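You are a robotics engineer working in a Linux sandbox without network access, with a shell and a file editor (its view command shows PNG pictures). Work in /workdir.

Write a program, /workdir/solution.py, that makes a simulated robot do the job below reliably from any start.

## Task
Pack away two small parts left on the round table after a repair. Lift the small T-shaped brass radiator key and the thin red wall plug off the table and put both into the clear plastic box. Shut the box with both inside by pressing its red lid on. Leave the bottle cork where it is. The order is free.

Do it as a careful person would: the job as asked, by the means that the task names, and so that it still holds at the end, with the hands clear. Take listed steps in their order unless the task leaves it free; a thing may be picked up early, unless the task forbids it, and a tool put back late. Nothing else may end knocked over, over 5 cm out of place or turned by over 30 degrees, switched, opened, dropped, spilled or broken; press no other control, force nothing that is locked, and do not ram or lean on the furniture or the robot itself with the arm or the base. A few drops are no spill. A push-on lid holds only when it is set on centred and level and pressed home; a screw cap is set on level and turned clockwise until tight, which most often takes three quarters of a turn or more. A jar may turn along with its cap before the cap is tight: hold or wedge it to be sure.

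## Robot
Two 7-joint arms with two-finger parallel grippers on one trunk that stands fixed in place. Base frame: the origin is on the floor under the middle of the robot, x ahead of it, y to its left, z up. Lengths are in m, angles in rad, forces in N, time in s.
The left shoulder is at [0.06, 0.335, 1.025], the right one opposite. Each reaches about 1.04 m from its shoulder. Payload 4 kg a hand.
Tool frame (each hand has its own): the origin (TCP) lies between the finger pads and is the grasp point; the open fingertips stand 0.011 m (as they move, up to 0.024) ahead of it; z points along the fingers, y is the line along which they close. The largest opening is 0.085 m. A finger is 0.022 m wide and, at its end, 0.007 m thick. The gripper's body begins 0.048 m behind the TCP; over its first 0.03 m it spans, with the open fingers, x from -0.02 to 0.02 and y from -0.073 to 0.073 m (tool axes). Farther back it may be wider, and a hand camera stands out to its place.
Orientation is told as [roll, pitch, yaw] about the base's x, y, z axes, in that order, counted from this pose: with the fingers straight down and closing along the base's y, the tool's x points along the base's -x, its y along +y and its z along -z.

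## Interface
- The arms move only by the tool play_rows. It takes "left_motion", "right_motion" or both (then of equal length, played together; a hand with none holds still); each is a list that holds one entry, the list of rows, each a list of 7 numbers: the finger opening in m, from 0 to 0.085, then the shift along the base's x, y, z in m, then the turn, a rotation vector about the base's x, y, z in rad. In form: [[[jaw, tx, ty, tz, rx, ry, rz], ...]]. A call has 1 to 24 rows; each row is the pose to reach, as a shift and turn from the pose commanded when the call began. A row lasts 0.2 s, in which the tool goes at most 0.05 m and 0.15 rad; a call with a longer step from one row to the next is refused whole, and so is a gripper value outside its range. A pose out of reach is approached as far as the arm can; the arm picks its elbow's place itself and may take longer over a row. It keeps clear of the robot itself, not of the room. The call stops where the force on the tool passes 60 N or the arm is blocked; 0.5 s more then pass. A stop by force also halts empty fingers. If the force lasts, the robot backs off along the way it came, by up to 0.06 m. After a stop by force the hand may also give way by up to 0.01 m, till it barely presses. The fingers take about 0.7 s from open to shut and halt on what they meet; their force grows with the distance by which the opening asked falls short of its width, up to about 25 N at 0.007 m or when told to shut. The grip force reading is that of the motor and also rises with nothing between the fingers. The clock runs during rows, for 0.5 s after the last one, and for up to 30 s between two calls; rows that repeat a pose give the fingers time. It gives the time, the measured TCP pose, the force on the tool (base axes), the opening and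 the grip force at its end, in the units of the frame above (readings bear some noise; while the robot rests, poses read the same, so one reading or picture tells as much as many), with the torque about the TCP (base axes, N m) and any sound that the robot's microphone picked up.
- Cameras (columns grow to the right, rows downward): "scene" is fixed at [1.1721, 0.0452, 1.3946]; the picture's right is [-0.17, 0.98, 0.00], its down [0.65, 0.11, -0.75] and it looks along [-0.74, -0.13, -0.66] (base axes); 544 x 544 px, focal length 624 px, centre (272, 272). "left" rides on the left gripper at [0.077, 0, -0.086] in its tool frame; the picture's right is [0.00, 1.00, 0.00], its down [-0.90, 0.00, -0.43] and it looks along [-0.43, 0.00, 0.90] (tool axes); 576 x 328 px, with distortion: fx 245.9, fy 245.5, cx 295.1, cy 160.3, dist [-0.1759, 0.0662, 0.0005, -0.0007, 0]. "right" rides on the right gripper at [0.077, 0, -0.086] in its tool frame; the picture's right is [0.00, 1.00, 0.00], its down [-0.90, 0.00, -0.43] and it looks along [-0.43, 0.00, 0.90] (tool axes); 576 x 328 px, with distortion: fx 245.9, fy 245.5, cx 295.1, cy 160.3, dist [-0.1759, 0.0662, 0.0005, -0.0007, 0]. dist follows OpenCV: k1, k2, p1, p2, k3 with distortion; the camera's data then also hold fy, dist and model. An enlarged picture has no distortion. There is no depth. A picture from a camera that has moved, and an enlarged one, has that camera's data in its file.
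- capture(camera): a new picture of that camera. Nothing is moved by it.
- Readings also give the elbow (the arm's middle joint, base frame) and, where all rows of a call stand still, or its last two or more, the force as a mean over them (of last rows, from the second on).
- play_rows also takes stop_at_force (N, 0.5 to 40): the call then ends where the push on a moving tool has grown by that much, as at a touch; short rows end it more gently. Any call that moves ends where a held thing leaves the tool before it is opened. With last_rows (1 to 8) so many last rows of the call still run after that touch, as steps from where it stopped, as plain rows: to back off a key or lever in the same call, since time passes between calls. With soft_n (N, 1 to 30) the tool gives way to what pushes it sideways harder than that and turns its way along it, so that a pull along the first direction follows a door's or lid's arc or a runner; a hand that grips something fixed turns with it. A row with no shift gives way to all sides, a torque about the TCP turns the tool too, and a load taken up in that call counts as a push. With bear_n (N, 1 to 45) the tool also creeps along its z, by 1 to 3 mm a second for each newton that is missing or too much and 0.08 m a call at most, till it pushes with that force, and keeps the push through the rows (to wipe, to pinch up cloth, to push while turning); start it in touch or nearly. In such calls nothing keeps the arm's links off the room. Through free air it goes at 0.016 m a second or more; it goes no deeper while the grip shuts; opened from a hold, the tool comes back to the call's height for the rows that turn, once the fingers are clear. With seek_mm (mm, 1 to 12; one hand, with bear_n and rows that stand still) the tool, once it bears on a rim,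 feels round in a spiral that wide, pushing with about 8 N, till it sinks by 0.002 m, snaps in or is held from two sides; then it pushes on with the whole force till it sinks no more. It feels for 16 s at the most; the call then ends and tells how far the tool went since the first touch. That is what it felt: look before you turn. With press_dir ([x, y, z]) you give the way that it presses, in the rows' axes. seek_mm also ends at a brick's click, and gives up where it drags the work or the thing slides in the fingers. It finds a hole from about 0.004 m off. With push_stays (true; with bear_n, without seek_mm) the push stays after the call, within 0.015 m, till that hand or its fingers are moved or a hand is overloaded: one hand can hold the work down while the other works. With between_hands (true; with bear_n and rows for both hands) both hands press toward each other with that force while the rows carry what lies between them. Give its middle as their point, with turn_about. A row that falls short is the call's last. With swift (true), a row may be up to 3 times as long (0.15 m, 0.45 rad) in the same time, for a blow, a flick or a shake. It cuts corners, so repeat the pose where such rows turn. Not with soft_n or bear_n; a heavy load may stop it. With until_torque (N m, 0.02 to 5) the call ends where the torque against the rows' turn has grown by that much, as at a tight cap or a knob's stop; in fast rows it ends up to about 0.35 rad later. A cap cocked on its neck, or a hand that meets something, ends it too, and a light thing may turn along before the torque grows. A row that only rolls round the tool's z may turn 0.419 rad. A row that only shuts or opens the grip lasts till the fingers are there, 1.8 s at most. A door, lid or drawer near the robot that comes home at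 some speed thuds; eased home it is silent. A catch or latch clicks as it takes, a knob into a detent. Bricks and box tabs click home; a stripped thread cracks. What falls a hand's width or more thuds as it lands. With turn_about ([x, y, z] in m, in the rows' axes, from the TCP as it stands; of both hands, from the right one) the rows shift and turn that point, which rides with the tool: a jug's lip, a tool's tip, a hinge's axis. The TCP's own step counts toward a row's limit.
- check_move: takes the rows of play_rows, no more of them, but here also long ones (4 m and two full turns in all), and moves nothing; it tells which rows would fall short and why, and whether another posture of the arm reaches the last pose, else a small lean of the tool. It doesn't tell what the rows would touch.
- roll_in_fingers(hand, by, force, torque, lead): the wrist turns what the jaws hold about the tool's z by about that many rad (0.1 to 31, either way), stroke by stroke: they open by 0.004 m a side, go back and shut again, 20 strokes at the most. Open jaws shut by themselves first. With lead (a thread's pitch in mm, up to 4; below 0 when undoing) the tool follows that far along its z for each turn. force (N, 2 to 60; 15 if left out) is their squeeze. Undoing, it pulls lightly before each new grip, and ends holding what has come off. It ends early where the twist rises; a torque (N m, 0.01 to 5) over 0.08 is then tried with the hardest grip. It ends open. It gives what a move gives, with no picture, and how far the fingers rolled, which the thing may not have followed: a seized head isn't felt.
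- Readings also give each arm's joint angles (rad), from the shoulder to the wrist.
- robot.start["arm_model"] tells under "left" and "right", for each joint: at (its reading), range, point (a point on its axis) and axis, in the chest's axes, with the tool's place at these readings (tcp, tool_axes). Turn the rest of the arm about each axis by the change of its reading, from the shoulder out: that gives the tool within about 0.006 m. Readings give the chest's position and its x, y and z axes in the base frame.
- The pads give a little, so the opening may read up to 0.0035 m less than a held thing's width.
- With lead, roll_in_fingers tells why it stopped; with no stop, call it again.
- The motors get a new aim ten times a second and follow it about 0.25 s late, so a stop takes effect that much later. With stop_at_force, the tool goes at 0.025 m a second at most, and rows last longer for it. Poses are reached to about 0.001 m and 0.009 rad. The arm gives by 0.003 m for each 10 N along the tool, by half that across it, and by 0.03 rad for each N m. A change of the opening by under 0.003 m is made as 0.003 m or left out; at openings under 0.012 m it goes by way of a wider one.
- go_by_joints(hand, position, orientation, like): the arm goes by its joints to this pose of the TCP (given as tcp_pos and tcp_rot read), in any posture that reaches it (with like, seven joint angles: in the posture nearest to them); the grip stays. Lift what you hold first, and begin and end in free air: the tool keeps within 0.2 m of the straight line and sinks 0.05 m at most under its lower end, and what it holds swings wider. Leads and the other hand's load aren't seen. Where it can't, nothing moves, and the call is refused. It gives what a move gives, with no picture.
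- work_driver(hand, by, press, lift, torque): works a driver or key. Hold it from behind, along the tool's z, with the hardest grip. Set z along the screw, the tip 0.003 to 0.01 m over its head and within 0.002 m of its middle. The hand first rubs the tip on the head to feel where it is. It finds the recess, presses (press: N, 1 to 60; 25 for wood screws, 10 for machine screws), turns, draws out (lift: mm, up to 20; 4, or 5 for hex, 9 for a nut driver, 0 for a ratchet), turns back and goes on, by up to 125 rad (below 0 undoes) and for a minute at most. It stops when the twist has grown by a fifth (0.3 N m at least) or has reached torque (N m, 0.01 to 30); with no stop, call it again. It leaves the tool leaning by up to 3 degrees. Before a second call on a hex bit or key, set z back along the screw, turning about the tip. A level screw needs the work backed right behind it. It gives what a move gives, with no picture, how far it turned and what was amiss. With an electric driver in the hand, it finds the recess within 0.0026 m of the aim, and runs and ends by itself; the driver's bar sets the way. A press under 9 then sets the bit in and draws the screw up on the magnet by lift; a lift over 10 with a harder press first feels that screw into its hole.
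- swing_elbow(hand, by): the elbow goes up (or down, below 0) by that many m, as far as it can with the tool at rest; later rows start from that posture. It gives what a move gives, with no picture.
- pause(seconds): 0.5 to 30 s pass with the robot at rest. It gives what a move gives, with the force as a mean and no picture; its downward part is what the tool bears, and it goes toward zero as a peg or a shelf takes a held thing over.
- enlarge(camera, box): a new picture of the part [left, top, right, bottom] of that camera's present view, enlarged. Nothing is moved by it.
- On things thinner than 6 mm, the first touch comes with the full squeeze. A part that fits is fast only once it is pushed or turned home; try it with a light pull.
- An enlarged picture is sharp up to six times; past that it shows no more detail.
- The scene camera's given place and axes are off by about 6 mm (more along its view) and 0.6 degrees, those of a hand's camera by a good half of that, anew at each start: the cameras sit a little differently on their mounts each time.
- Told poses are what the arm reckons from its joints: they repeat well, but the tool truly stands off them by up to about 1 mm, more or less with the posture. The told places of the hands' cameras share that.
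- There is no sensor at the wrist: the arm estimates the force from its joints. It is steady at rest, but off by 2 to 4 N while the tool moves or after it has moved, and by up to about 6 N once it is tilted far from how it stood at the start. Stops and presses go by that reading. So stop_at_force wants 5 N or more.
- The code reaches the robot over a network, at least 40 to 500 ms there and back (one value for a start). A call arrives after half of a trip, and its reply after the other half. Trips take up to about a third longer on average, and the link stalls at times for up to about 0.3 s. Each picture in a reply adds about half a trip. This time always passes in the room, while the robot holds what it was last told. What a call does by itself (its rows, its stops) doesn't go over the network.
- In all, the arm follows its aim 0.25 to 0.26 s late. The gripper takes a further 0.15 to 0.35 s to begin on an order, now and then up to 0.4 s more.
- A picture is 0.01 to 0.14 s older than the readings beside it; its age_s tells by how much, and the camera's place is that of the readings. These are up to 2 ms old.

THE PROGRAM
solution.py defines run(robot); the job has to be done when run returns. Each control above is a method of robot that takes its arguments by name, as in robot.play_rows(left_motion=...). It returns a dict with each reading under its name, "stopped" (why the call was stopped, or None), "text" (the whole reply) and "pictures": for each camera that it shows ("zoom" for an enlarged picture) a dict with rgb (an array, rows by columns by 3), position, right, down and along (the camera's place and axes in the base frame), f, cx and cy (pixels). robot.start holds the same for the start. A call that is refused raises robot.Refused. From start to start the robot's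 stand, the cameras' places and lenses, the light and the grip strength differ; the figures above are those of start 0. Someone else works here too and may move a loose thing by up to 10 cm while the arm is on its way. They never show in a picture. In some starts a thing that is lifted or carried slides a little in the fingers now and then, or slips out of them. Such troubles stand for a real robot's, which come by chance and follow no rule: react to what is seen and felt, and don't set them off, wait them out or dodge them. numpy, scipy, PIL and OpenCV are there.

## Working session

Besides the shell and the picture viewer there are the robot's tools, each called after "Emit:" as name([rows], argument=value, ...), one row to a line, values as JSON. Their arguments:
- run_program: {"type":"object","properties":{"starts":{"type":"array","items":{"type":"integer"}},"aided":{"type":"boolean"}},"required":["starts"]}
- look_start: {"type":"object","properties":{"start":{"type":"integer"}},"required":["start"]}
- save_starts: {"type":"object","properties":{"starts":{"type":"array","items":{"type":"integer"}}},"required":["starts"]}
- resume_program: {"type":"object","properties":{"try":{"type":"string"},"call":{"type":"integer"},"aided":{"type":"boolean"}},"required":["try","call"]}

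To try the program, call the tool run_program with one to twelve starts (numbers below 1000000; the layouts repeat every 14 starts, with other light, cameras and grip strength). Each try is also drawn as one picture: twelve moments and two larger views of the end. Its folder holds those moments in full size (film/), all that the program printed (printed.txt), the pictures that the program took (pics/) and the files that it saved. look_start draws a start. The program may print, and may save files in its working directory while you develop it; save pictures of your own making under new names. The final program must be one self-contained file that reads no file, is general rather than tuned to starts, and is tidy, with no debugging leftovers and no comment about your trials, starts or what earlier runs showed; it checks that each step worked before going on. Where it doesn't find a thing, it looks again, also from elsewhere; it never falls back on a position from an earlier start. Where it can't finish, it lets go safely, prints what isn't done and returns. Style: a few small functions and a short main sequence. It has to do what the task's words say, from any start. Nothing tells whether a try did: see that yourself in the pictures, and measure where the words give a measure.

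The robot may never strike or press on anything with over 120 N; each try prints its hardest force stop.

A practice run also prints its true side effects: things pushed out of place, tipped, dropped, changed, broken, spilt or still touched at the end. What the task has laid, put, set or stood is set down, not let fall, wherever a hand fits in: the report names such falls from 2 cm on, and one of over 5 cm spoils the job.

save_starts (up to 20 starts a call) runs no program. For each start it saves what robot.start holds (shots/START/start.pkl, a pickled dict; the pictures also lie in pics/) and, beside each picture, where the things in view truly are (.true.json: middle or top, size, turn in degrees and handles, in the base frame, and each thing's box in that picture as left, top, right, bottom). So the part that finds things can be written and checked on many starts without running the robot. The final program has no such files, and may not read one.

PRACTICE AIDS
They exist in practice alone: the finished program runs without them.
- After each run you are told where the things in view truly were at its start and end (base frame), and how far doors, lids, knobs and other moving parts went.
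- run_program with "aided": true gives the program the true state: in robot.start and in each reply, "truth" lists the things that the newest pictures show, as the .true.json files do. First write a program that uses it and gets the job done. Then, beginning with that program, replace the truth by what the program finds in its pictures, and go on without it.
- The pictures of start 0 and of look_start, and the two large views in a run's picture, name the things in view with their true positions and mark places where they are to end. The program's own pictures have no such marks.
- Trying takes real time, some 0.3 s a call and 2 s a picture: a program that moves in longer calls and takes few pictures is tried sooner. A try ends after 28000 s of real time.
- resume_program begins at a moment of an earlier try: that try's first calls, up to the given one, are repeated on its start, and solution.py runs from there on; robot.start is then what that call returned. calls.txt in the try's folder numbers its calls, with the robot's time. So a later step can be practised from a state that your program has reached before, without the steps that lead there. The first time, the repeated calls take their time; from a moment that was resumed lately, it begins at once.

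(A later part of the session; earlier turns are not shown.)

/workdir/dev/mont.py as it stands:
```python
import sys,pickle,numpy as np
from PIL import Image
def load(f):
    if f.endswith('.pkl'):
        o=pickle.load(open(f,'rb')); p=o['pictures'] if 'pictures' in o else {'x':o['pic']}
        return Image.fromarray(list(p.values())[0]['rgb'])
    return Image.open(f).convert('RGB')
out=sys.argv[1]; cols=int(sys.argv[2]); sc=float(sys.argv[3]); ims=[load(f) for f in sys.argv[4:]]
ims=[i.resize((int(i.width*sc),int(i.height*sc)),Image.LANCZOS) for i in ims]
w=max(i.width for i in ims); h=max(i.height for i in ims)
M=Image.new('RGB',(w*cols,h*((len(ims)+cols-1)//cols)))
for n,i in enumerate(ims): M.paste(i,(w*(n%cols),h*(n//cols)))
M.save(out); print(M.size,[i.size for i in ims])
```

```bash
cd /workdir && python dev/mont.py dev/chk31.png 4 0.75 $(for s in 56 59 62 65; do ls runs/031_start$s/film/0[89]_* runs/031_start$s/film/1[01]_*; done); tail -32 runs/031_start64/calls.txt | awk '{printf "%s %s %s | ", $1,$2,$4}'; ls runs/031_start64/pics/*.png | xargs -n1 basename | tail -14 | tr '\n' ' '
```

```text
(1920, 1200) [(480, 300), (480, 300), (480, 300), (480, 300), (480, 300), (480, 300), (480, 300), (480, 300), (480, 300), (480, 300), (480, 300), (480, 300), (480, 300), (480, 300), (480, 300), (480, 300)]
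73 112.6 capture | 74 116.0 play_rows | 75 119.3 play_rows | 76 119.4 capture | 77 121.3 play_rows | 78 122.8 play_rows | 79 124.4 play_rows | 80 125.5 play_rows | 81 125.6 capture | 82 125.8 capture | 83 126.7 play_rows | 84 128.8 play_rows | 85 128.9 capture | 86 130.1 play_rows | 87 132.1 play_rows | 88 134.0 play_rows | 89 136.0 play_rows | 90 137.9 play_rows | 91 138.8 play_rows | 92 141.0 play_rows | 93 141.0 capture | 94 143.3 play_rows | 95 144.4 play_rows | 96 144.4 capture | 97 146.5 play_rows | 98 149.0 play_rows | 99 151.6 play_rows | 100 152.7 play_rows | 101 153.7 play_rows | 102 155.8 play_rows | 103 155.8 capture | 104 159.0 play_rows | 067_scene.png 077_left.png 078_scene.png 080_left.png 084_right.png 086_right.png 087_scene.png 091_right.png 096_right.png 097_scene.png 100_right.png 109_right.png 113_right.png 121_right.png 
```

View /workdir/dev/chk31.png

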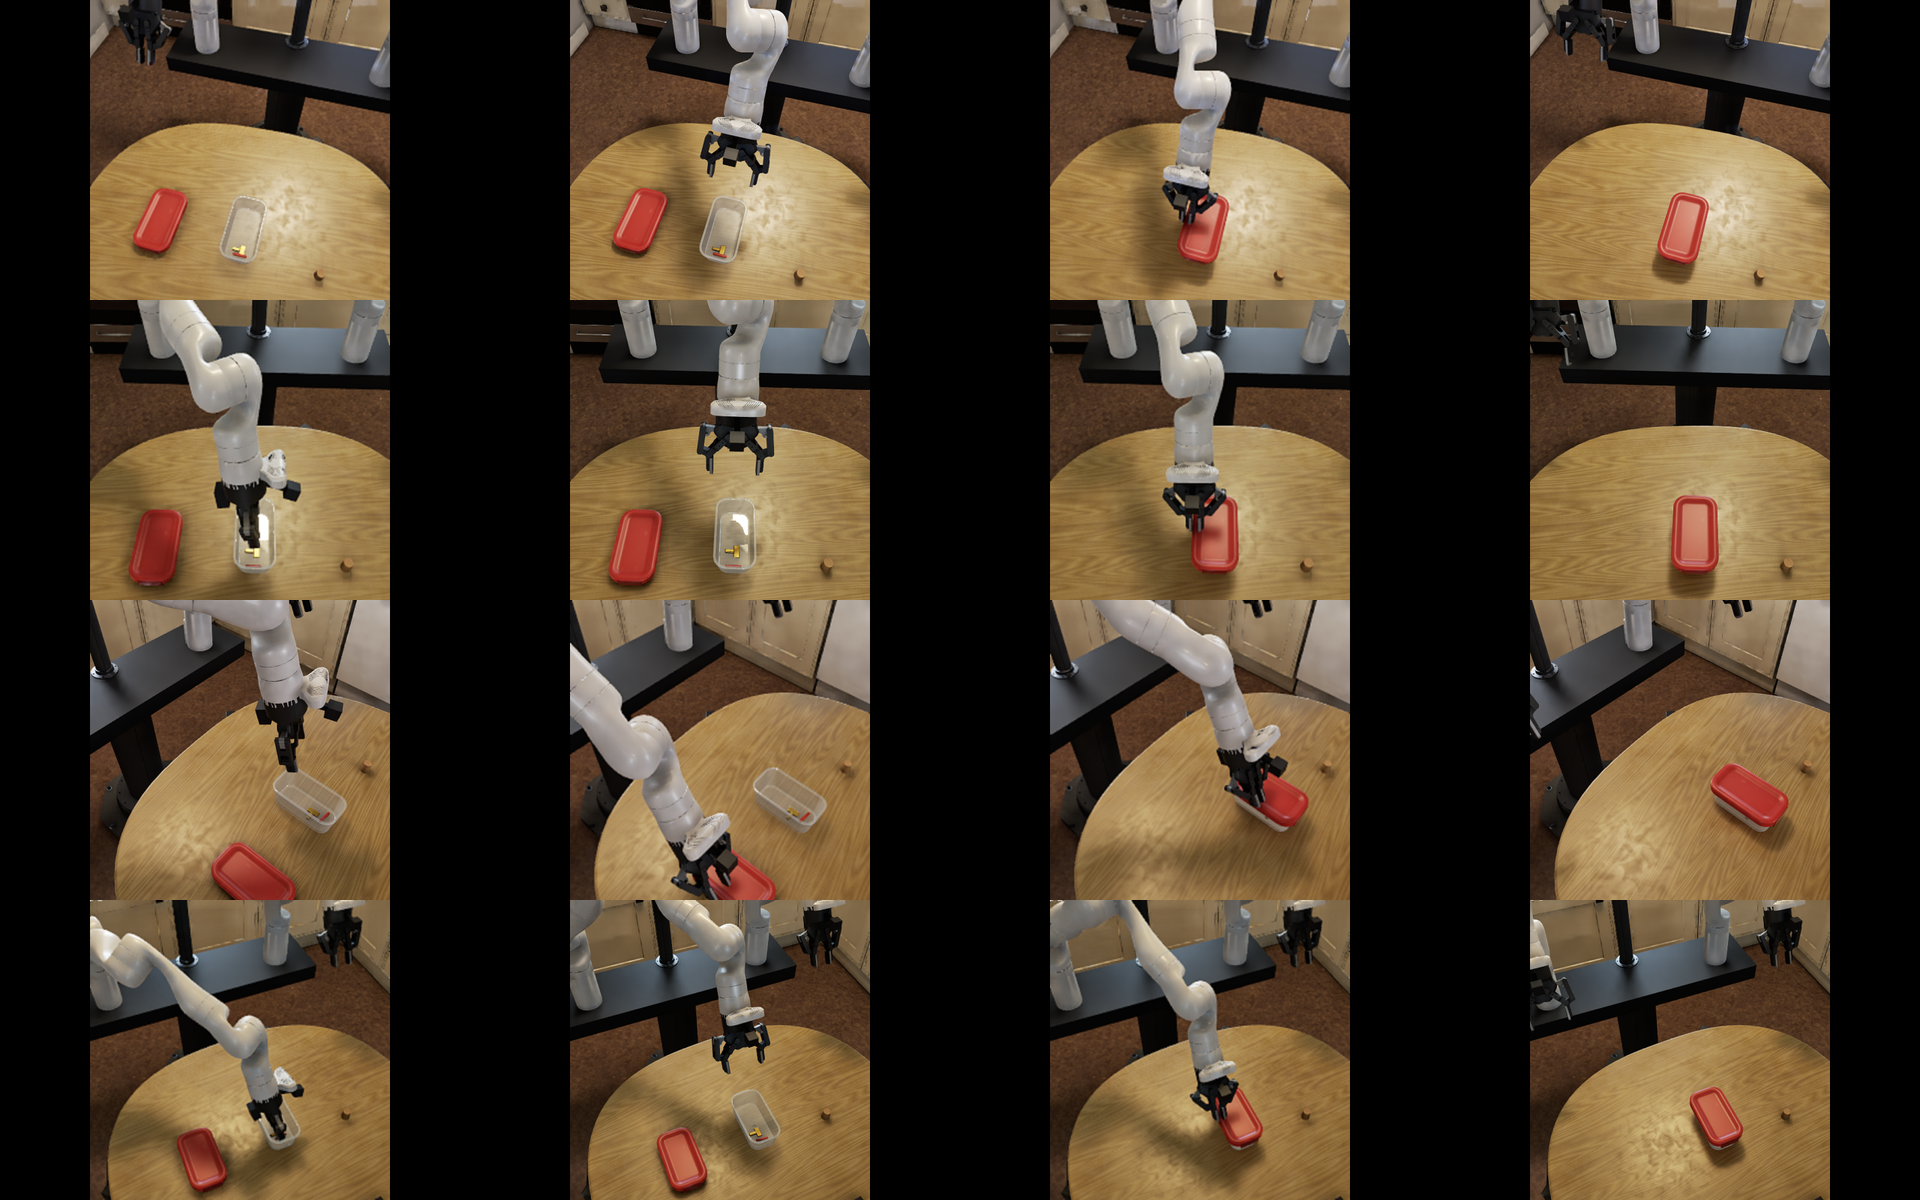

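View /workdir/runs/031_start57/film.png

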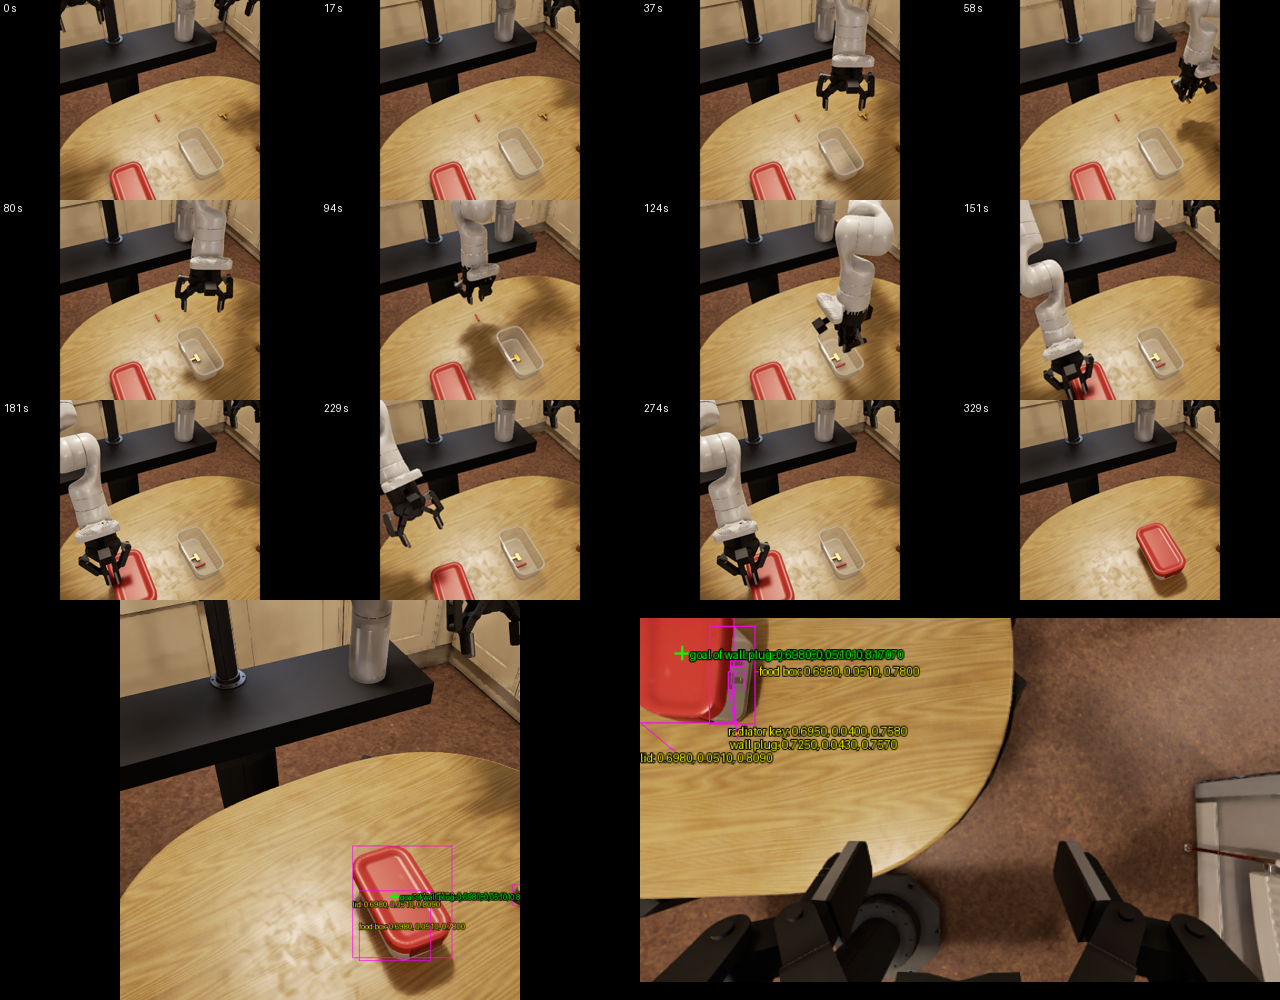

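```bash
cd /workdir && tail -108 runs/031_start57/calls.txt | awk '{printf "%s %s %s | ", $1,$2,$4}'; echo; F=$(ls runs/031_start57/pics/*right.png | tail -24); echo $F | xargs -n1 basename | tr '\n' ' '; python dev/mont.py dev/chk57.png 5 0.66 $F
```

```text
68 134.3 play_rows | 69 136.5 play_rows | 70 136.9 capture | 71 139.7 play_rows | 72 140.2 capture | 73 141.5 capture | 74 144.7 play_rows | 75 147.7 play_rows | 76 148.1 capture | 77 150.8 play_rows | 78 152.8 play_rows | 79 154.7 play_rows | 80 155.6 play_rows | 81 157.2 play_rows | 82 158.3 play_rows | 83 160.2 play_rows | 84 160.6 capture | 85 163.3 play_rows | 86 163.8 capture | 87 165.2 capture | 88 168.6 play_rows | 89 171.6 play_rows | 90 172.1 capture | 91 174.7 play_rows | 92 176.6 play_rows | 93 178.6 play_rows | 94 180.2 play_rows | 95 180.7 capture | 96 181.4 capture | 97 182.9 play_rows | 98 185.6 play_rows | 99 186.0 capture | 100 187.8 play_rows | 101 190.2 play_rows | 102 191.8 play_rows | 103 193.1 play_rows | 104 195.5 play_rows | 105 195.9 capture | 106 199.0 play_rows | 107 200.4 play_rows | 108 200.9 capture | 109 203.5 play_rows | 110 205.4 play_rows | 111 207.3 play_rows | 112 208.4 play_rows | 113 211.0 play_rows | 114 216.7 play_rows | 115 218.2 play_rows | 116 219.9 play_rows | 117 221.8 play_rows | 118 223.6 play_rows | 119 226.1 play_rows | 120 226.5 capture | 121 229.0 play_rows | 122 229.4 capture | 123 232.0 play_rows | 124 232.5 capture | 125 233.7 capture | 126 237.0 play_rows | 127 240.0 play_rows | 128 240.5 capture | 129 243.1 play_rows | 130 244.8 play_rows | 131 246.7 play_rows | 132 248.2 play_rows | 133 249.4 play_rows | 134 251.3 play_rows | 135 251.8 capture | 136 255.2 play_rows | 137 255.6 capture | 138 256.8 capture | 139 260.8 play_rows | 140 263.8 play_rows | 141 264.3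 capture | 142 266.9 play_rows | 143 268.8 play_rows | 144 271.4 play_rows | 145 272.9 play_rows | 146 273.4 capture | 147 274.1 capture | 148 275.5 play_rows | 149 278.0 play_rows | 150 278.5 capture | 151 280.3 play_rows | 152 283.4 play_rows | 153 285.7 play_rows | 154 288.1 play_rows | 155 290.4 play_rows | 156 292.7 play_rows | 157 293.2 capture | 158 295.5 play_rows | 159 296.7 play_rows | 160 298.3 play_rows | 161 300.2 play_rows | 162 301.4 play_rows | 163 304.7 play_rows | 164 305.1 capture | 165 307.9 play_rows | 166 310.0 play_rows | 167 310.4 capture | 168 313.3 play_rows | 169 316.2 play_rows | 170 319.2 play_rows | 171 320.7 play_rows | 172 322.1 play_rows | 173 324.8 play_rows | 174 325.2 capture | 175 328.5 play_rows | 
013_right.png 084_right.png 086_right.png 090_right.png 100_right.png 102_right.png 106_right.png 112_right.png 116_right.png 123_right.png 126_right.png 140_right.png 143_right.png 145_right.png 149_right.png 157_right.png 159_right.png 163_right.png 169_right.png 173_right.png 181_right.png 188_right.png 192_right.png 200_right.png (1900, 1080) [(380, 216), (380, 216), (380, 216), (380, 216), (380, 216), (380, 216), (380, 216), (380, 216), (380, 216), (380, 216), (380, 216), (380, 216), (380, 216), (380, 216), (380, 216), (380, 216), (380, 216), (380, 216), (380, 216), (380, 216), (380, 216), (380, 216), (380, 216), (380, 216)]
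```

View /workdir/dev/chk57.png

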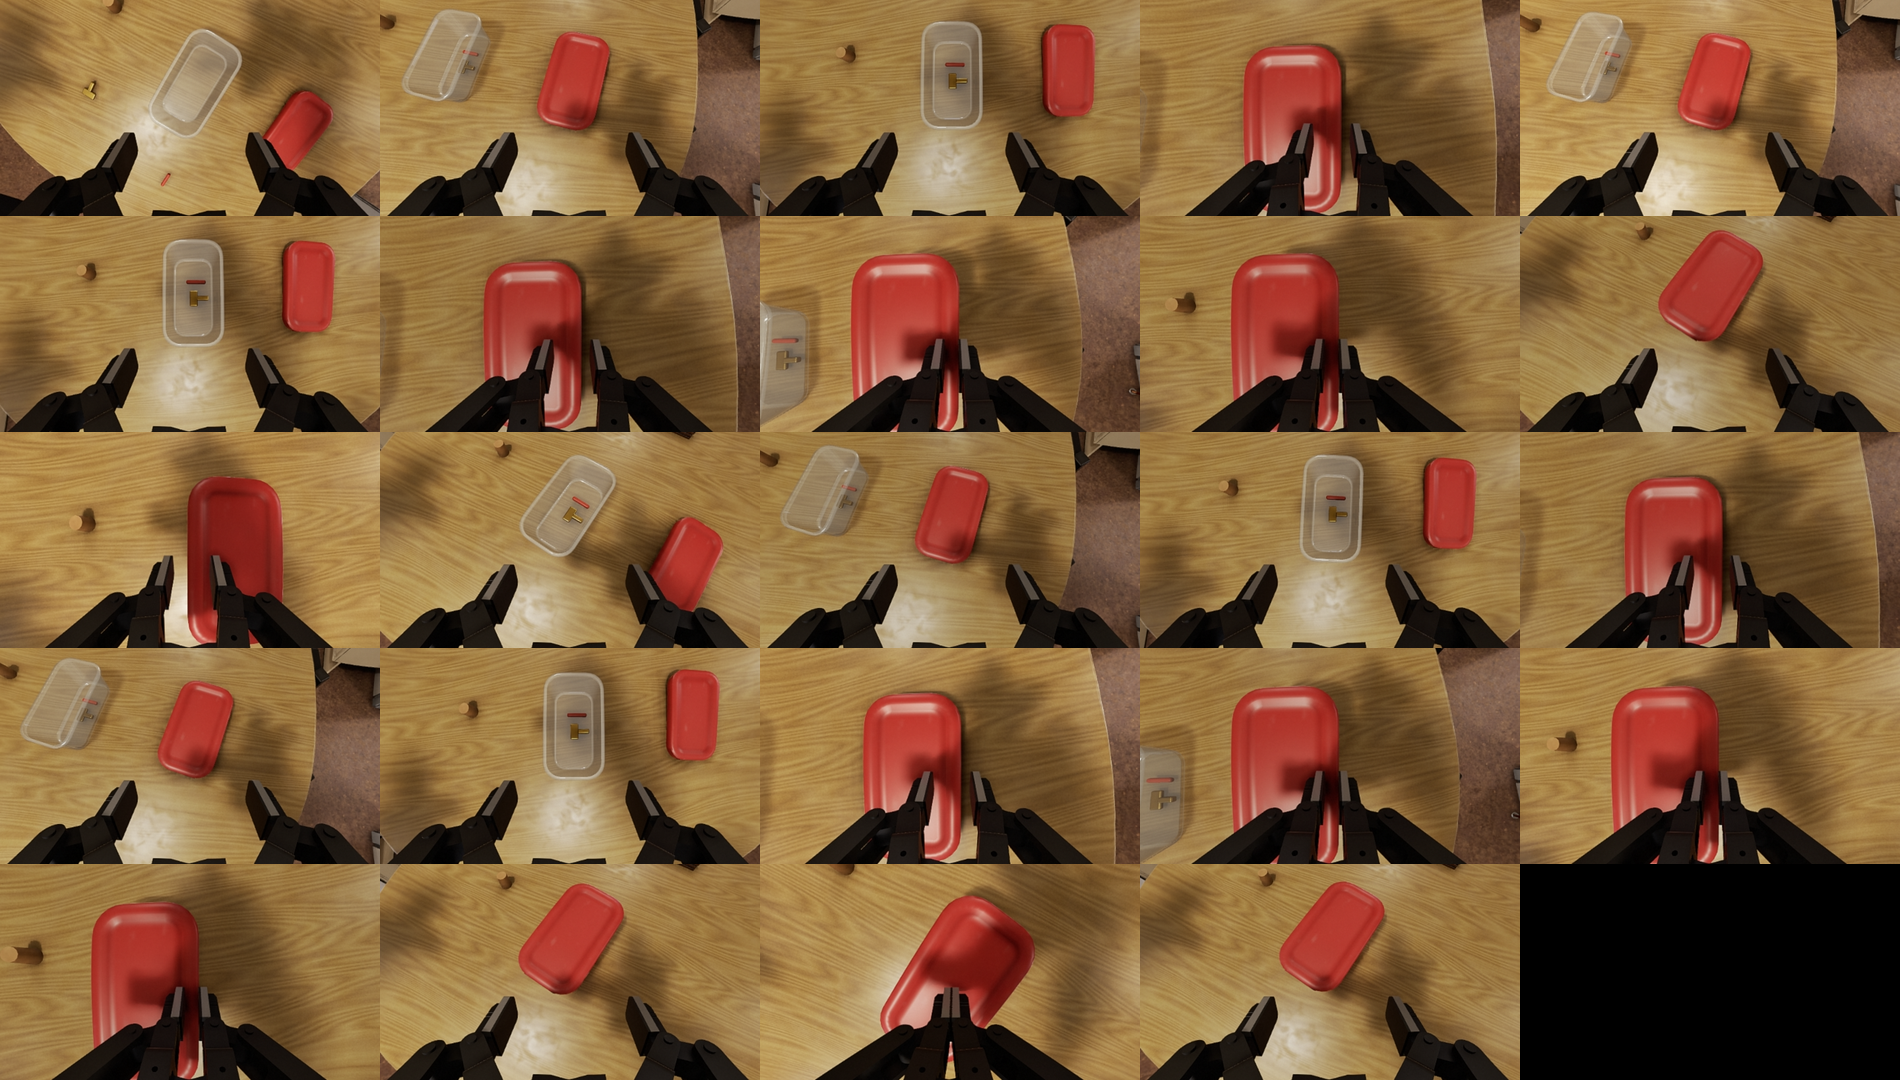

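Emit:
run_program(starts=[1001,2402,7777,13580,24691,50123,98765,123456,314159,555557,777001,999983])

```text
start 1001: the program ran to its end; ended at 165 s after 110 calls; force stops 0; side effects: none; picture: runs/032_start1001/film.png
truly, at the start (base frame, m): radiator key middle [0.59, 0.218, 0.754], turned 0.0 degrees; food box middle [0.7, 0.048, 0.78], turned 0.0 degrees; wall plug middle [0.5, -0.002, 0.753], turned 0.0 degrees
truly, at the end (base frame, m): radiator key middle [0.706, 0.048, 0.758], turned -89.0 degrees; food box middle [0.7, 0.051, 0.78], turned 0.0 degrees; wall plug middle [0.744, 0.053, 0.757], turned -92.0 degrees; cork middle [0.75, 0.248, 0.764], turned 0.0 degrees; lid middle [0.7, 0.051, 0.809], turned 1.0 degrees
Both parts are in the box and its lid is on.

start 2402: the program ran to its end; ended at 195 s after 110 calls; force stops 0; side effects: none; picture: runs/032_start2402/film.png
truly, at the start (base frame, m): radiator key middle [0.64, 0.268, 0.754], turned 0.0 degrees; food box middle [0.75, 0.098, 0.78], turned 0.0 degrees; wall plug middle [0.55, 0.048, 0.753], turned 0.0 degrees; lid middle [0.769, -0.12, 0.763], turned 0.0 degrees; cork middle [0.8, 0.298, 0.764], turned 0.0 degrees
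truly, at the end (base frame, m): radiator key middle [0.754, 0.089, 0.758], turned -87.0 degrees; food box middle [0.748, 0.103, 0.78], turned 0.0 degrees; wall plug middle [0.781, 0.093, 0.757], turned -93.0 degrees; lid middle [0.748, 0.103, 0.809], turned 0.0 degrees; cork middle [0.8, 0.298, 0.764], turned 0.0 degrees
Both parts are in the box and its lid is on.

start 7777: the program ran to its end; ended at 169 s after 111 calls; force stops 0; side effects: none; picture: runs/032_start7777/film.png
truly, at the start (base frame, m): radiator key middle [0.59, 0.218, 0.754], turned 0.0 degrees; food box middle [0.7, 0.048, 0.78], turned 0.0 degrees; wall plug middle [0.5, -0.002, 0.753], turned 0.0 degrees; lid middle [0.719, -0.17, 0.763], turned 0.0 degrees
truly, at the end (base frame, m): radiator key middle [0.703, 0.047, 0.758], turned -90.0 degrees; food box middle [0.7, 0.051, 0.78], turned 0.0 degrees; wall plug middle [0.743, 0.051, 0.757], turned -87.0 degrees; cork middle [0.75, 0.248, 0.764], turned 0.0 degrees; lid middle [0.7, 0.051, 0.809], turned 0.0 degrees
Both parts are in the box and its lid is on.

start 13580: the program ran to its end; ended at 219 s after 140 calls; force stops 0; side effects: none; picture: runs/032_start13580/film.png
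truly, at the start (base frame, m): radiator key middle [0.64, 0.168, 0.754], turned 0.0 degrees; food box middle [0.75, -0.002, 0.78], turned 0.0 degrees; wall plug middle [0.55, -0.052, 0.753], turned 0.0 degrees; lid middle [0.769, -0.22, 0.763], turned 0.0 degrees
truly, at the end (base frame, m): radiator key middle [0.779, -0.009, 0.758], turned -91.0 degrees; food box middle [0.747, -0.001, 0.78], turned 1.0 degrees; wall plug middle [0.788, 0.014, 0.761], turned 103.0 degrees; cork middle [0.8, 0.198, 0.764], turned 0.0 degrees
Trying again: it has slipped out of the fingers.
Trying again: it has slipped out of the fingers.
Both parts are in the box and its lid is on.

start 24691: the program ran to its end; ended at 171 s after 112 calls; force stops 0; side effects: none; picture: runs/032_start24691/film.png
truly, at the start (base frame, m): radiator key middle [0.64, 0.168, 0.754], turned 0.0 degrees; food box middle [0.75, -0.002, 0.78], turned 0.0 degrees; wall plug middle [0.55, -0.052, 0.753], turned 0.0 degrees; cork middle [0.8, 0.198, 0.764], turned 0.0 degrees
truly, at the end (base frame, m): radiator key middle [0.776, -0.007, 0.758], turned -91.0 degrees; food box middle [0.751, 0.001, 0.78], turned 0.0 degrees; wall plug middle [0.808, 0.005, 0.757], turned 81.0 degrees
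Both parts are in the box and its lid is on.

start 50123: the program ran to its end; ended at 187 s after 114 calls; force stops 0; side effects: none; picture: runs/032_start50123/film.png
truly, at the start (base frame, m): radiator key middle [0.64, 0.168, 0.754], turned 0.0 degrees; food box middle [0.75, -0.002, 0.78], turned 0.0 degrees; wall plug middle [0.55, -0.052, 0.753], turned 0.0 degrees; cork middle [0.8, 0.198, 0.764], turned 0.0 degrees
truly, at the end (base frame, m): radiator key middle [0.774, -0.007, 0.758], turned -91.0 degrees; food box middle [0.751, -0.002, 0.78], turned 0.0 degrees; wall plug middle [0.804, -0.002, 0.757], turned 86.0 degrees
Both parts are in the box and its lid is on.

start 98765: the program ran to its end; ended at 226 s after 123 calls; force stops 0; side effects: none; picture: runs/032_start98765/film.png
truly, at the start (base frame, m): radiator key middle [0.64, 0.168, 0.754], turned 0.0 degrees; food box middle [0.75, -0.002, 0.78], turned 0.0 degrees; wall plug middle [0.55, -0.052, 0.753], turned 0.0 degrees
truly, at the end (base frame, m): radiator key middle [0.769, -0.008, 0.758], turned -91.0 degrees; food box middle [0.746, 0.0, 0.78], turned 0.0 degrees; wall plug middle [0.795, 0.006, 0.757], turned 88.0 degrees
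Trying again: it has slipped out of the fingers.
Both parts are in the box and its lid is on.

start 123456: the program ran to its end; ended at 223 s after 133 calls; force stops 0; side effects: none; picture: runs/032_start123456/film.png
truly, at the start (base frame, m): radiator key middle [0.59, 0.218, 0.754], turned 0.0 degrees; food box middle [0.7, 0.048, 0.78], turned 0.0 degrees; wall plug middle [0.5, -0.002, 0.753], turned 0.0 degrees; cork middle [0.75, 0.248, 0.764], turned 0.0 degrees; lid middle [0.719, -0.17, 0.763], turned 0.0 degrees
truly, at the end (base frame, m): radiator key middle [0.699, 0.044, 0.758], turned -89.0 degrees; food box middle [0.7, 0.048, 0.78], turned -1.0 degrees; wall plug middle [0.728, 0.052, 0.757], turned -92.0 degrees; cork middle [0.75, 0.248, 0.764], turned 0.0 degrees; lid middle [0.7, 0.048, 0.809], turned -1.0 degrees
Trying again: the radiator key is no longer under the fingers.
Trying again: it has slipped out of the fingers.
Both parts are in the box and its lid is on.

start 314159: the program ran to its end; ended at 214 s after 123 calls; force stops 0; side effects: none; picture: runs/032_start314159/film.png
truly, at the start (base frame, m): radiator key middle [0.64, 0.268, 0.754], turned 0.0 degrees; food box middle [0.75, 0.098, 0.78], turned 0.0 degrees; wall plug middle [0.55, 0.048, 0.753], turned 0.0 degrees; cork middle [0.8, 0.298, 0.764], turned 0.0 degrees
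truly, at the end (base frame, m): radiator key middle [0.756, 0.094, 0.758], turned -90.0 degrees; food box middle [0.751, 0.104, 0.78], turned 0.0 degrees; wall plug middle [0.788, 0.099, 0.757], turned -91.0 degrees; lid middle [0.751, 0.104, 0.809], turned 0.0 degrees; cork middle [0.8, 0.298, 0.764], turned 0.0 degrees
Trying again: it has slipped out of the fingers.
Both parts are in the box and its lid is on.

start 555557: the program ran to its end; ended at 167 s after 112 calls; force stops 0; side effects: none; picture: runs/032_start555557/film.png
truly, at the start (base frame, m): radiator key middle [0.64, 0.168, 0.754], turned 0.0 degrees; food box middle [0.75, -0.002, 0.78], turned 0.0 degrees; wall plug middle [0.55, -0.052, 0.753], turned 0.0 degrees; lid middle [0.769, -0.22, 0.763], turned 0.0 degrees; cork middle [0.8, 0.198, 0.764], turned 0.0 degrees
truly, at the end (base frame, m): radiator key middle [0.778, -0.009, 0.758], turned -91.0 degrees; food box middle [0.75, -0.003, 0.78], turned 0.0 degrees; wall plug middle [0.805, -0.003, 0.757], turned 86.0 degrees
Both parts are in the box and its lid is on.

start 777001: the program ran to its end; ended at 178 s after 109 calls; force stops 0; side effects: none; picture: runs/032_start777001/film.png
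truly, at the start (base frame, m): radiator key middle [0.59, 0.218, 0.754], turned 0.0 degrees; food box middle [0.7, 0.048, 0.78], turned 0.0 degrees; wall plug middle [0.5, -0.002, 0.753], turned 0.0 degrees; lid middle [0.719, -0.17, 0.763], turned 0.0 degrees; cork middle [0.75, 0.248, 0.764], turned 0.0 degrees
truly, at the end (base frame, m): radiator key middle [0.695, 0.035, 0.758], turned -90.0 degrees; food box middle [0.701, 0.047, 0.78], turned 0.0 degrees; wall plug middle [0.726, 0.042, 0.757], turned -91.0 degrees; cork middle [0.75, 0.248, 0.764], turned 0.0 degrees; lid middle [0.701, 0.047, 0.809], turned 0.0 degrees
Both parts are in the box and its lid is on.

start 999983: the program ran to its end; ended at 182 s after 119 calls; force stops 0; side effects: none; picture: runs/032_start999983/film.png
truly, at the start (base frame, m): radiator key middle [0.64, 0.268, 0.754], turned 0.0 degrees; food box middle [0.75, 0.098, 0.78], turned 0.0 degrees; wall plug middle [0.55, 0.048, 0.753], turned 0.0 degrees; lid middle [0.769, -0.12, 0.763], turned 0.0 degrees
truly, at the end (base frame, m): radiator key middle [0.754, 0.096, 0.758], turned -88.0 degrees; food box middle [0.749, 0.099, 0.78], turned 1.0 degrees; wall plug middle [0.787, 0.095, 0.757], turned -95.0 degrees; lid middle [0.749, 0.099, 0.809], turned 1.0 degrees; cork middle [0.8, 0.298, 0.764], turned 0.0 degrees
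Trying again: the radiator key is no longer under the fingers.
Both parts are in the box and its lid is on.
```

```bash
cd /workdir && python dev/mont.py dev/chk32.png 5 0.62 $(for k in '09' '11'; do for s in 13580 24691 50123 98765 555557; do ls runs/032_start$s/film/${k}_*; done; done); cat runs/032_start13580/calls.txt | head -105 | awk '{printf "%s %s %s | ", $1,$2,$4}'
```

```text
(1980, 496) [(396, 248), (396, 248), (396, 248), (396, 248), (396, 248), (396, 248), (396, 248), (396, 248), (396, 248), (396, 248)]
1 5.4 play_rows | 2 7.6 play_rows | 3 13.0 play_rows | 4 15.1 play_rows | 5 15.2 capture | 6 15.7 capture | 7 18.6 play_rows | 8 18.7 capture | 9 19.1 capture | 10 22.0 play_rows | 11 22.2 capture | 12 23.2 capture | 13 23.4 capture | 14 27.2 play_rows | 15 30.9 play_rows | 16 31.0 capture | 17 31.9 capture | 18 32.2 capture | 19 34.9 play_rows | 20 35.0 capture | 21 38.5 play_rows | 22 41.9 play_rows | 23 42.1 capture | 24 44.4 play_rows | 25 45.8 play_rows | 26 48.2 play_rows | 27 49.6 play_rows | 28 53.6 play_rows | 29 53.8 capture | 30 57.2 play_rows | 31 59.1 play_rows | 32 60.8 play_rows | 33 62.9 play_rows | 34 64.6 play_rows | 35 66.0 play_rows | 36 70.1 play_rows | 37 73.0 play_rows | 38 73.1 capture | 39 74.0 capture | 40 75.7 play_rows | 41 75.9 capture | 42 77.1 capture | 43 78.2 play_rows | 44 78.4 capture | 45 79.3 capture | 46 79.6 capture | 47 81.8 play_rows | 48 81.9 capture | 49 84.3 play_rows | 50 87.7 play_rows | 51 87.9 capture | 52 89.9 play_rows | 53 91.6 play_rows | 54 93.2 play_rows | 55 94.8 play_rows | 56 98.9 play_rows | 57 99.1 capture | 58 102.5 play_rows | 59 104.0 play_rows | 60 105.0 play_rows | 61 106.4 play_rows | 62 108.2 play_rows | 63 109.8 play_rows | 64 112.7 play_rows | 65 112.8 capture | 66 113.7 capture | 67 114.6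 play_rows | 68 114.8 capture | 69 117.0 play_rows | 70 117.1 capture | 71 119.2 play_rows | 72 119.3 capture | 73 120.2 capture | 74 123.1 play_rows | 75 125.8 play_rows | 76 126.0 capture | 77 128.1 play_rows | 78 129.5 play_rows | 79 131.0 play_rows | 80 132.3 play_rows | 81 133.1 play_rows | 82 135.1 play_rows | 83 135.2 capture | 84 138.2 play_rows | 85 138.3 capture | 86 139.2 capture | 87 142.7 play_rows | 88 146.3 play_rows | 89 146.4 capture | 90 148.4 play_rows | 91 150.1 play_rows | 92 152.5 play_rows | 93 153.7 play_rows | 94 153.9 capture | 95 154.1 capture | 96 155.2 play_rows | 97 156.7 play_rows | 98 158.9 play_rows | 99 159.0 capture | 100 161.0 play_rows | 101 161.2 capture | 102 163.0 play_rows | 103 163.2 capture | 104 164.1 capture | 105 167.2 play_rows | 
```

View /workdir/dev/chk32.png

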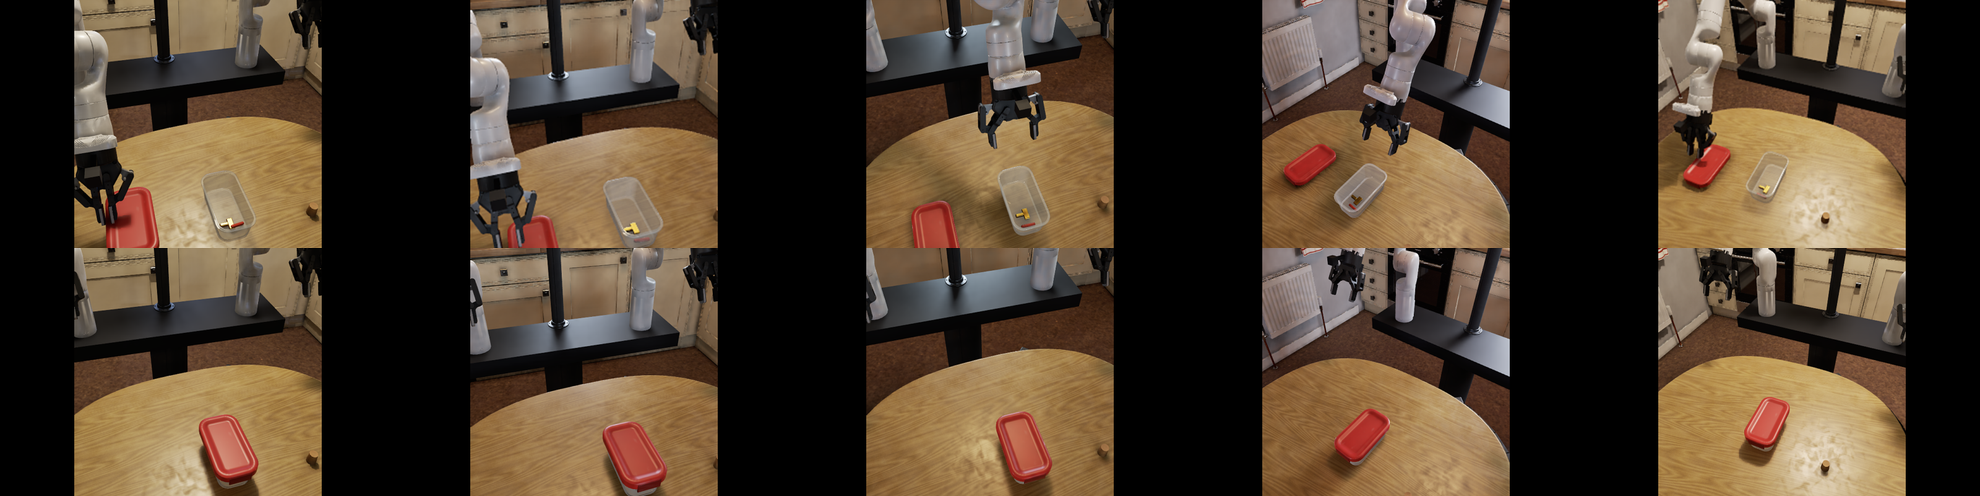

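View /workdir/runs/032_start13580/film.png

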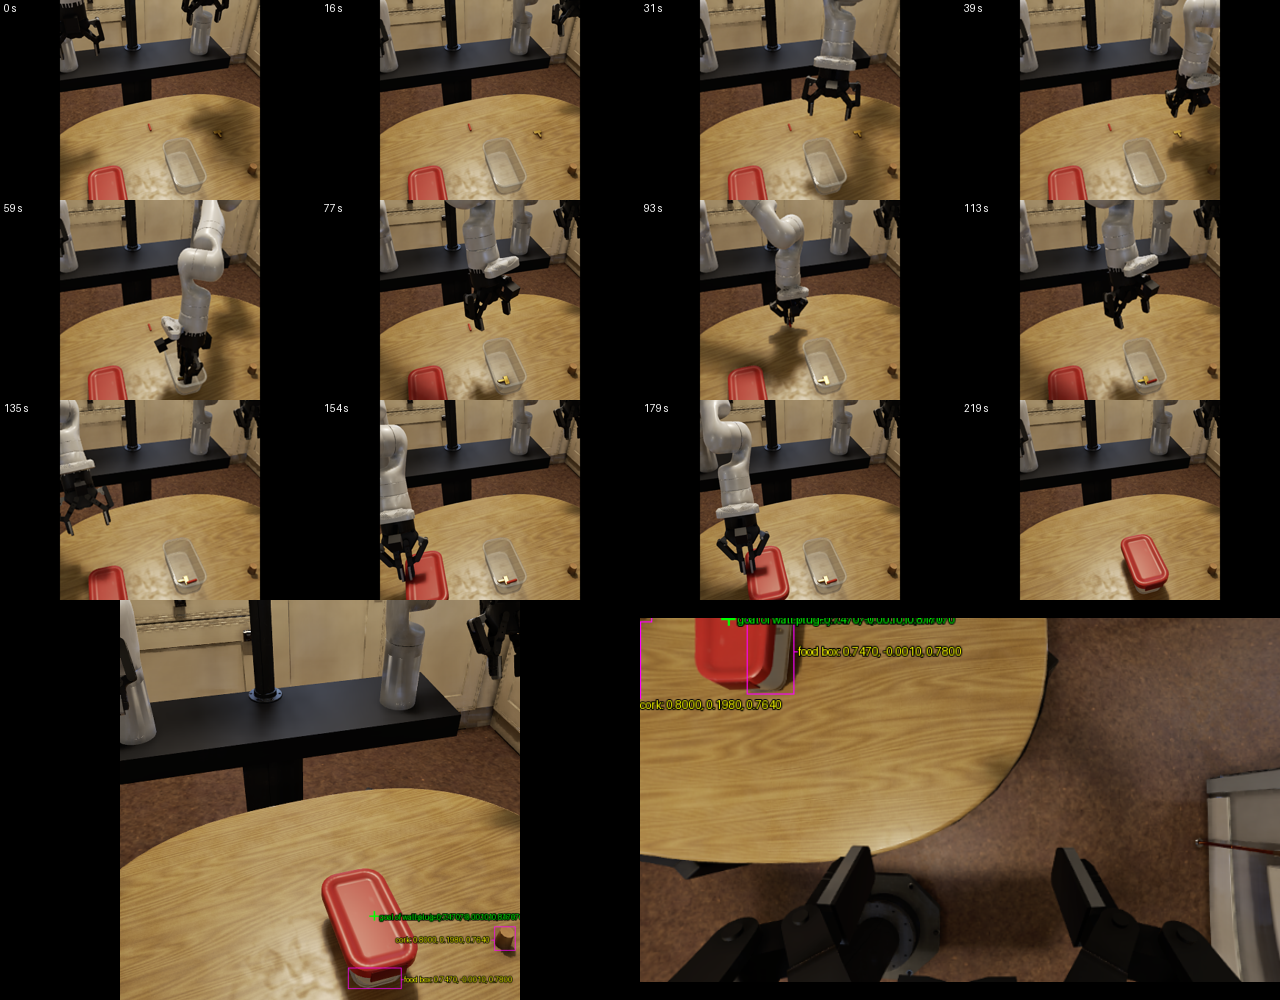

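```bash
cd /workdir && cmp solution.py runs/032_start1001/solution.py && cmp solution.py runs/031_start56/solution.py && cmp solution.py runs/028_start50/solution.py && echo same; cat runs/028_*/printed.txt runs/03[12]_*/printed.txt | sort | uniq -c; echo tries with slips: $(grep -l slipped runs/028_*/printed.txt runs/03[12]_*/printed.txt | wc -l); grep -n "open(\|pickle\|truth" solution.py; python dev/mont.py dev/chkmv.png 4 0.8 $(for d in 031_start60 032_start123456 032_start999983; do ls runs/$d/pics/*left.png | sed -n 3,6p; done)
```

```text
same
     25 Both parts are in the box and its lid is on.
     13 Trying again: it has slipped out of the fingers.
      1 Trying again: the lid lay askew and goes back on the table first.
      3 Trying again: the radiator key is no longer under the fingers.
tries with slips: 8
(1840, 786) [(460, 262), (460, 262), (460, 262), (460, 262), (460, 262), (460, 262), (460, 262), (460, 262), (460, 262), (460, 262), (460, 262), (460, 262)]
```

View /workdir/dev/chkmv.png

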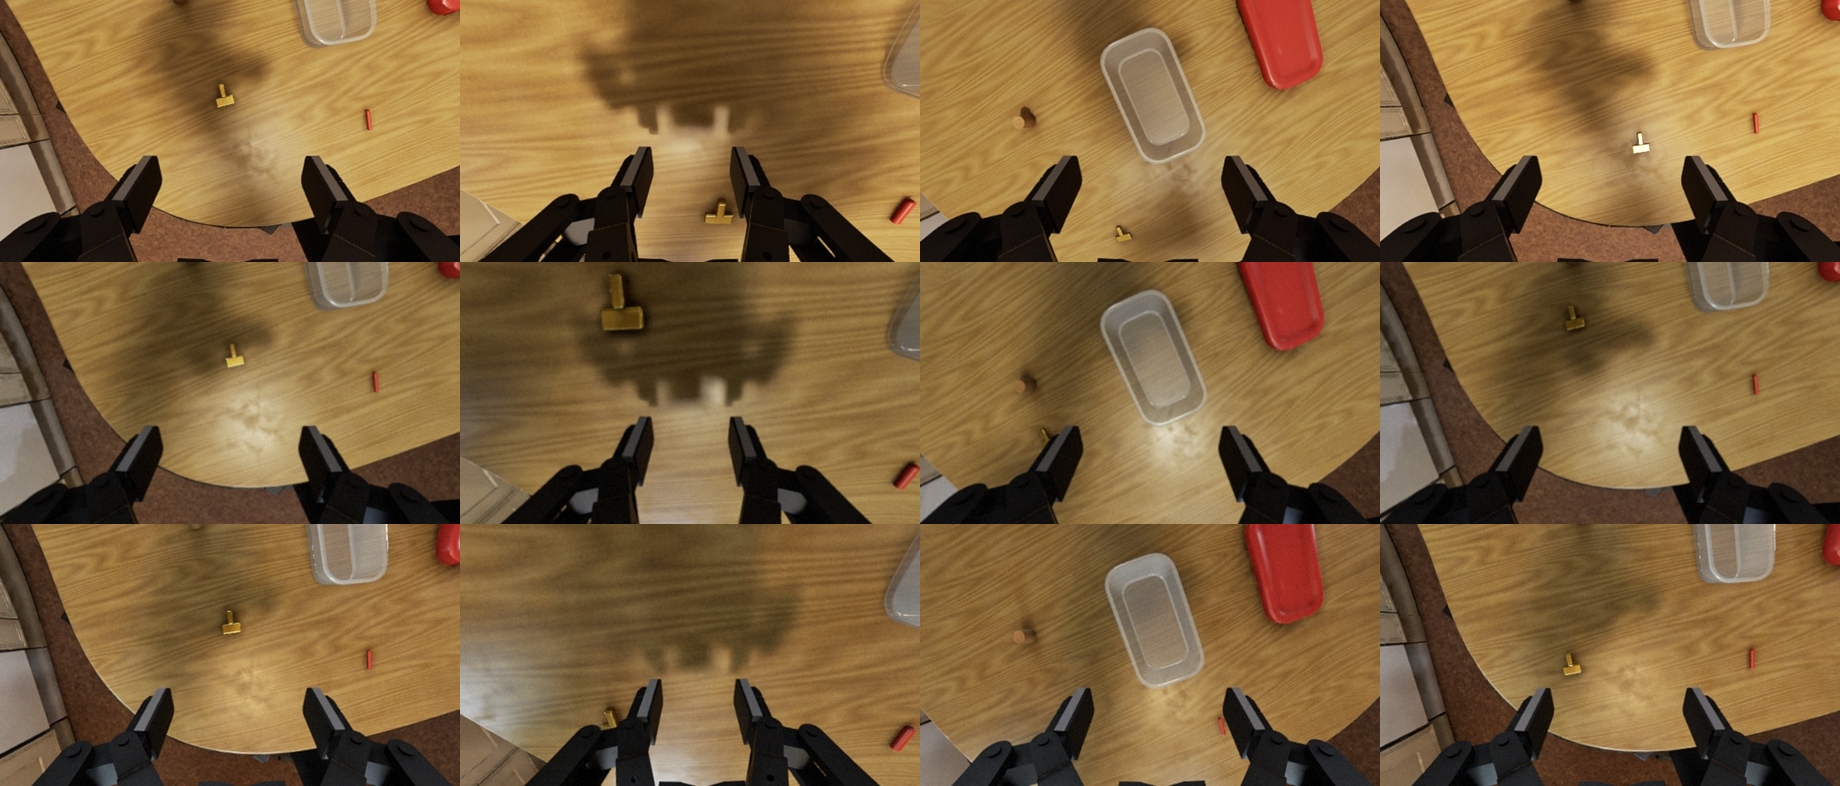

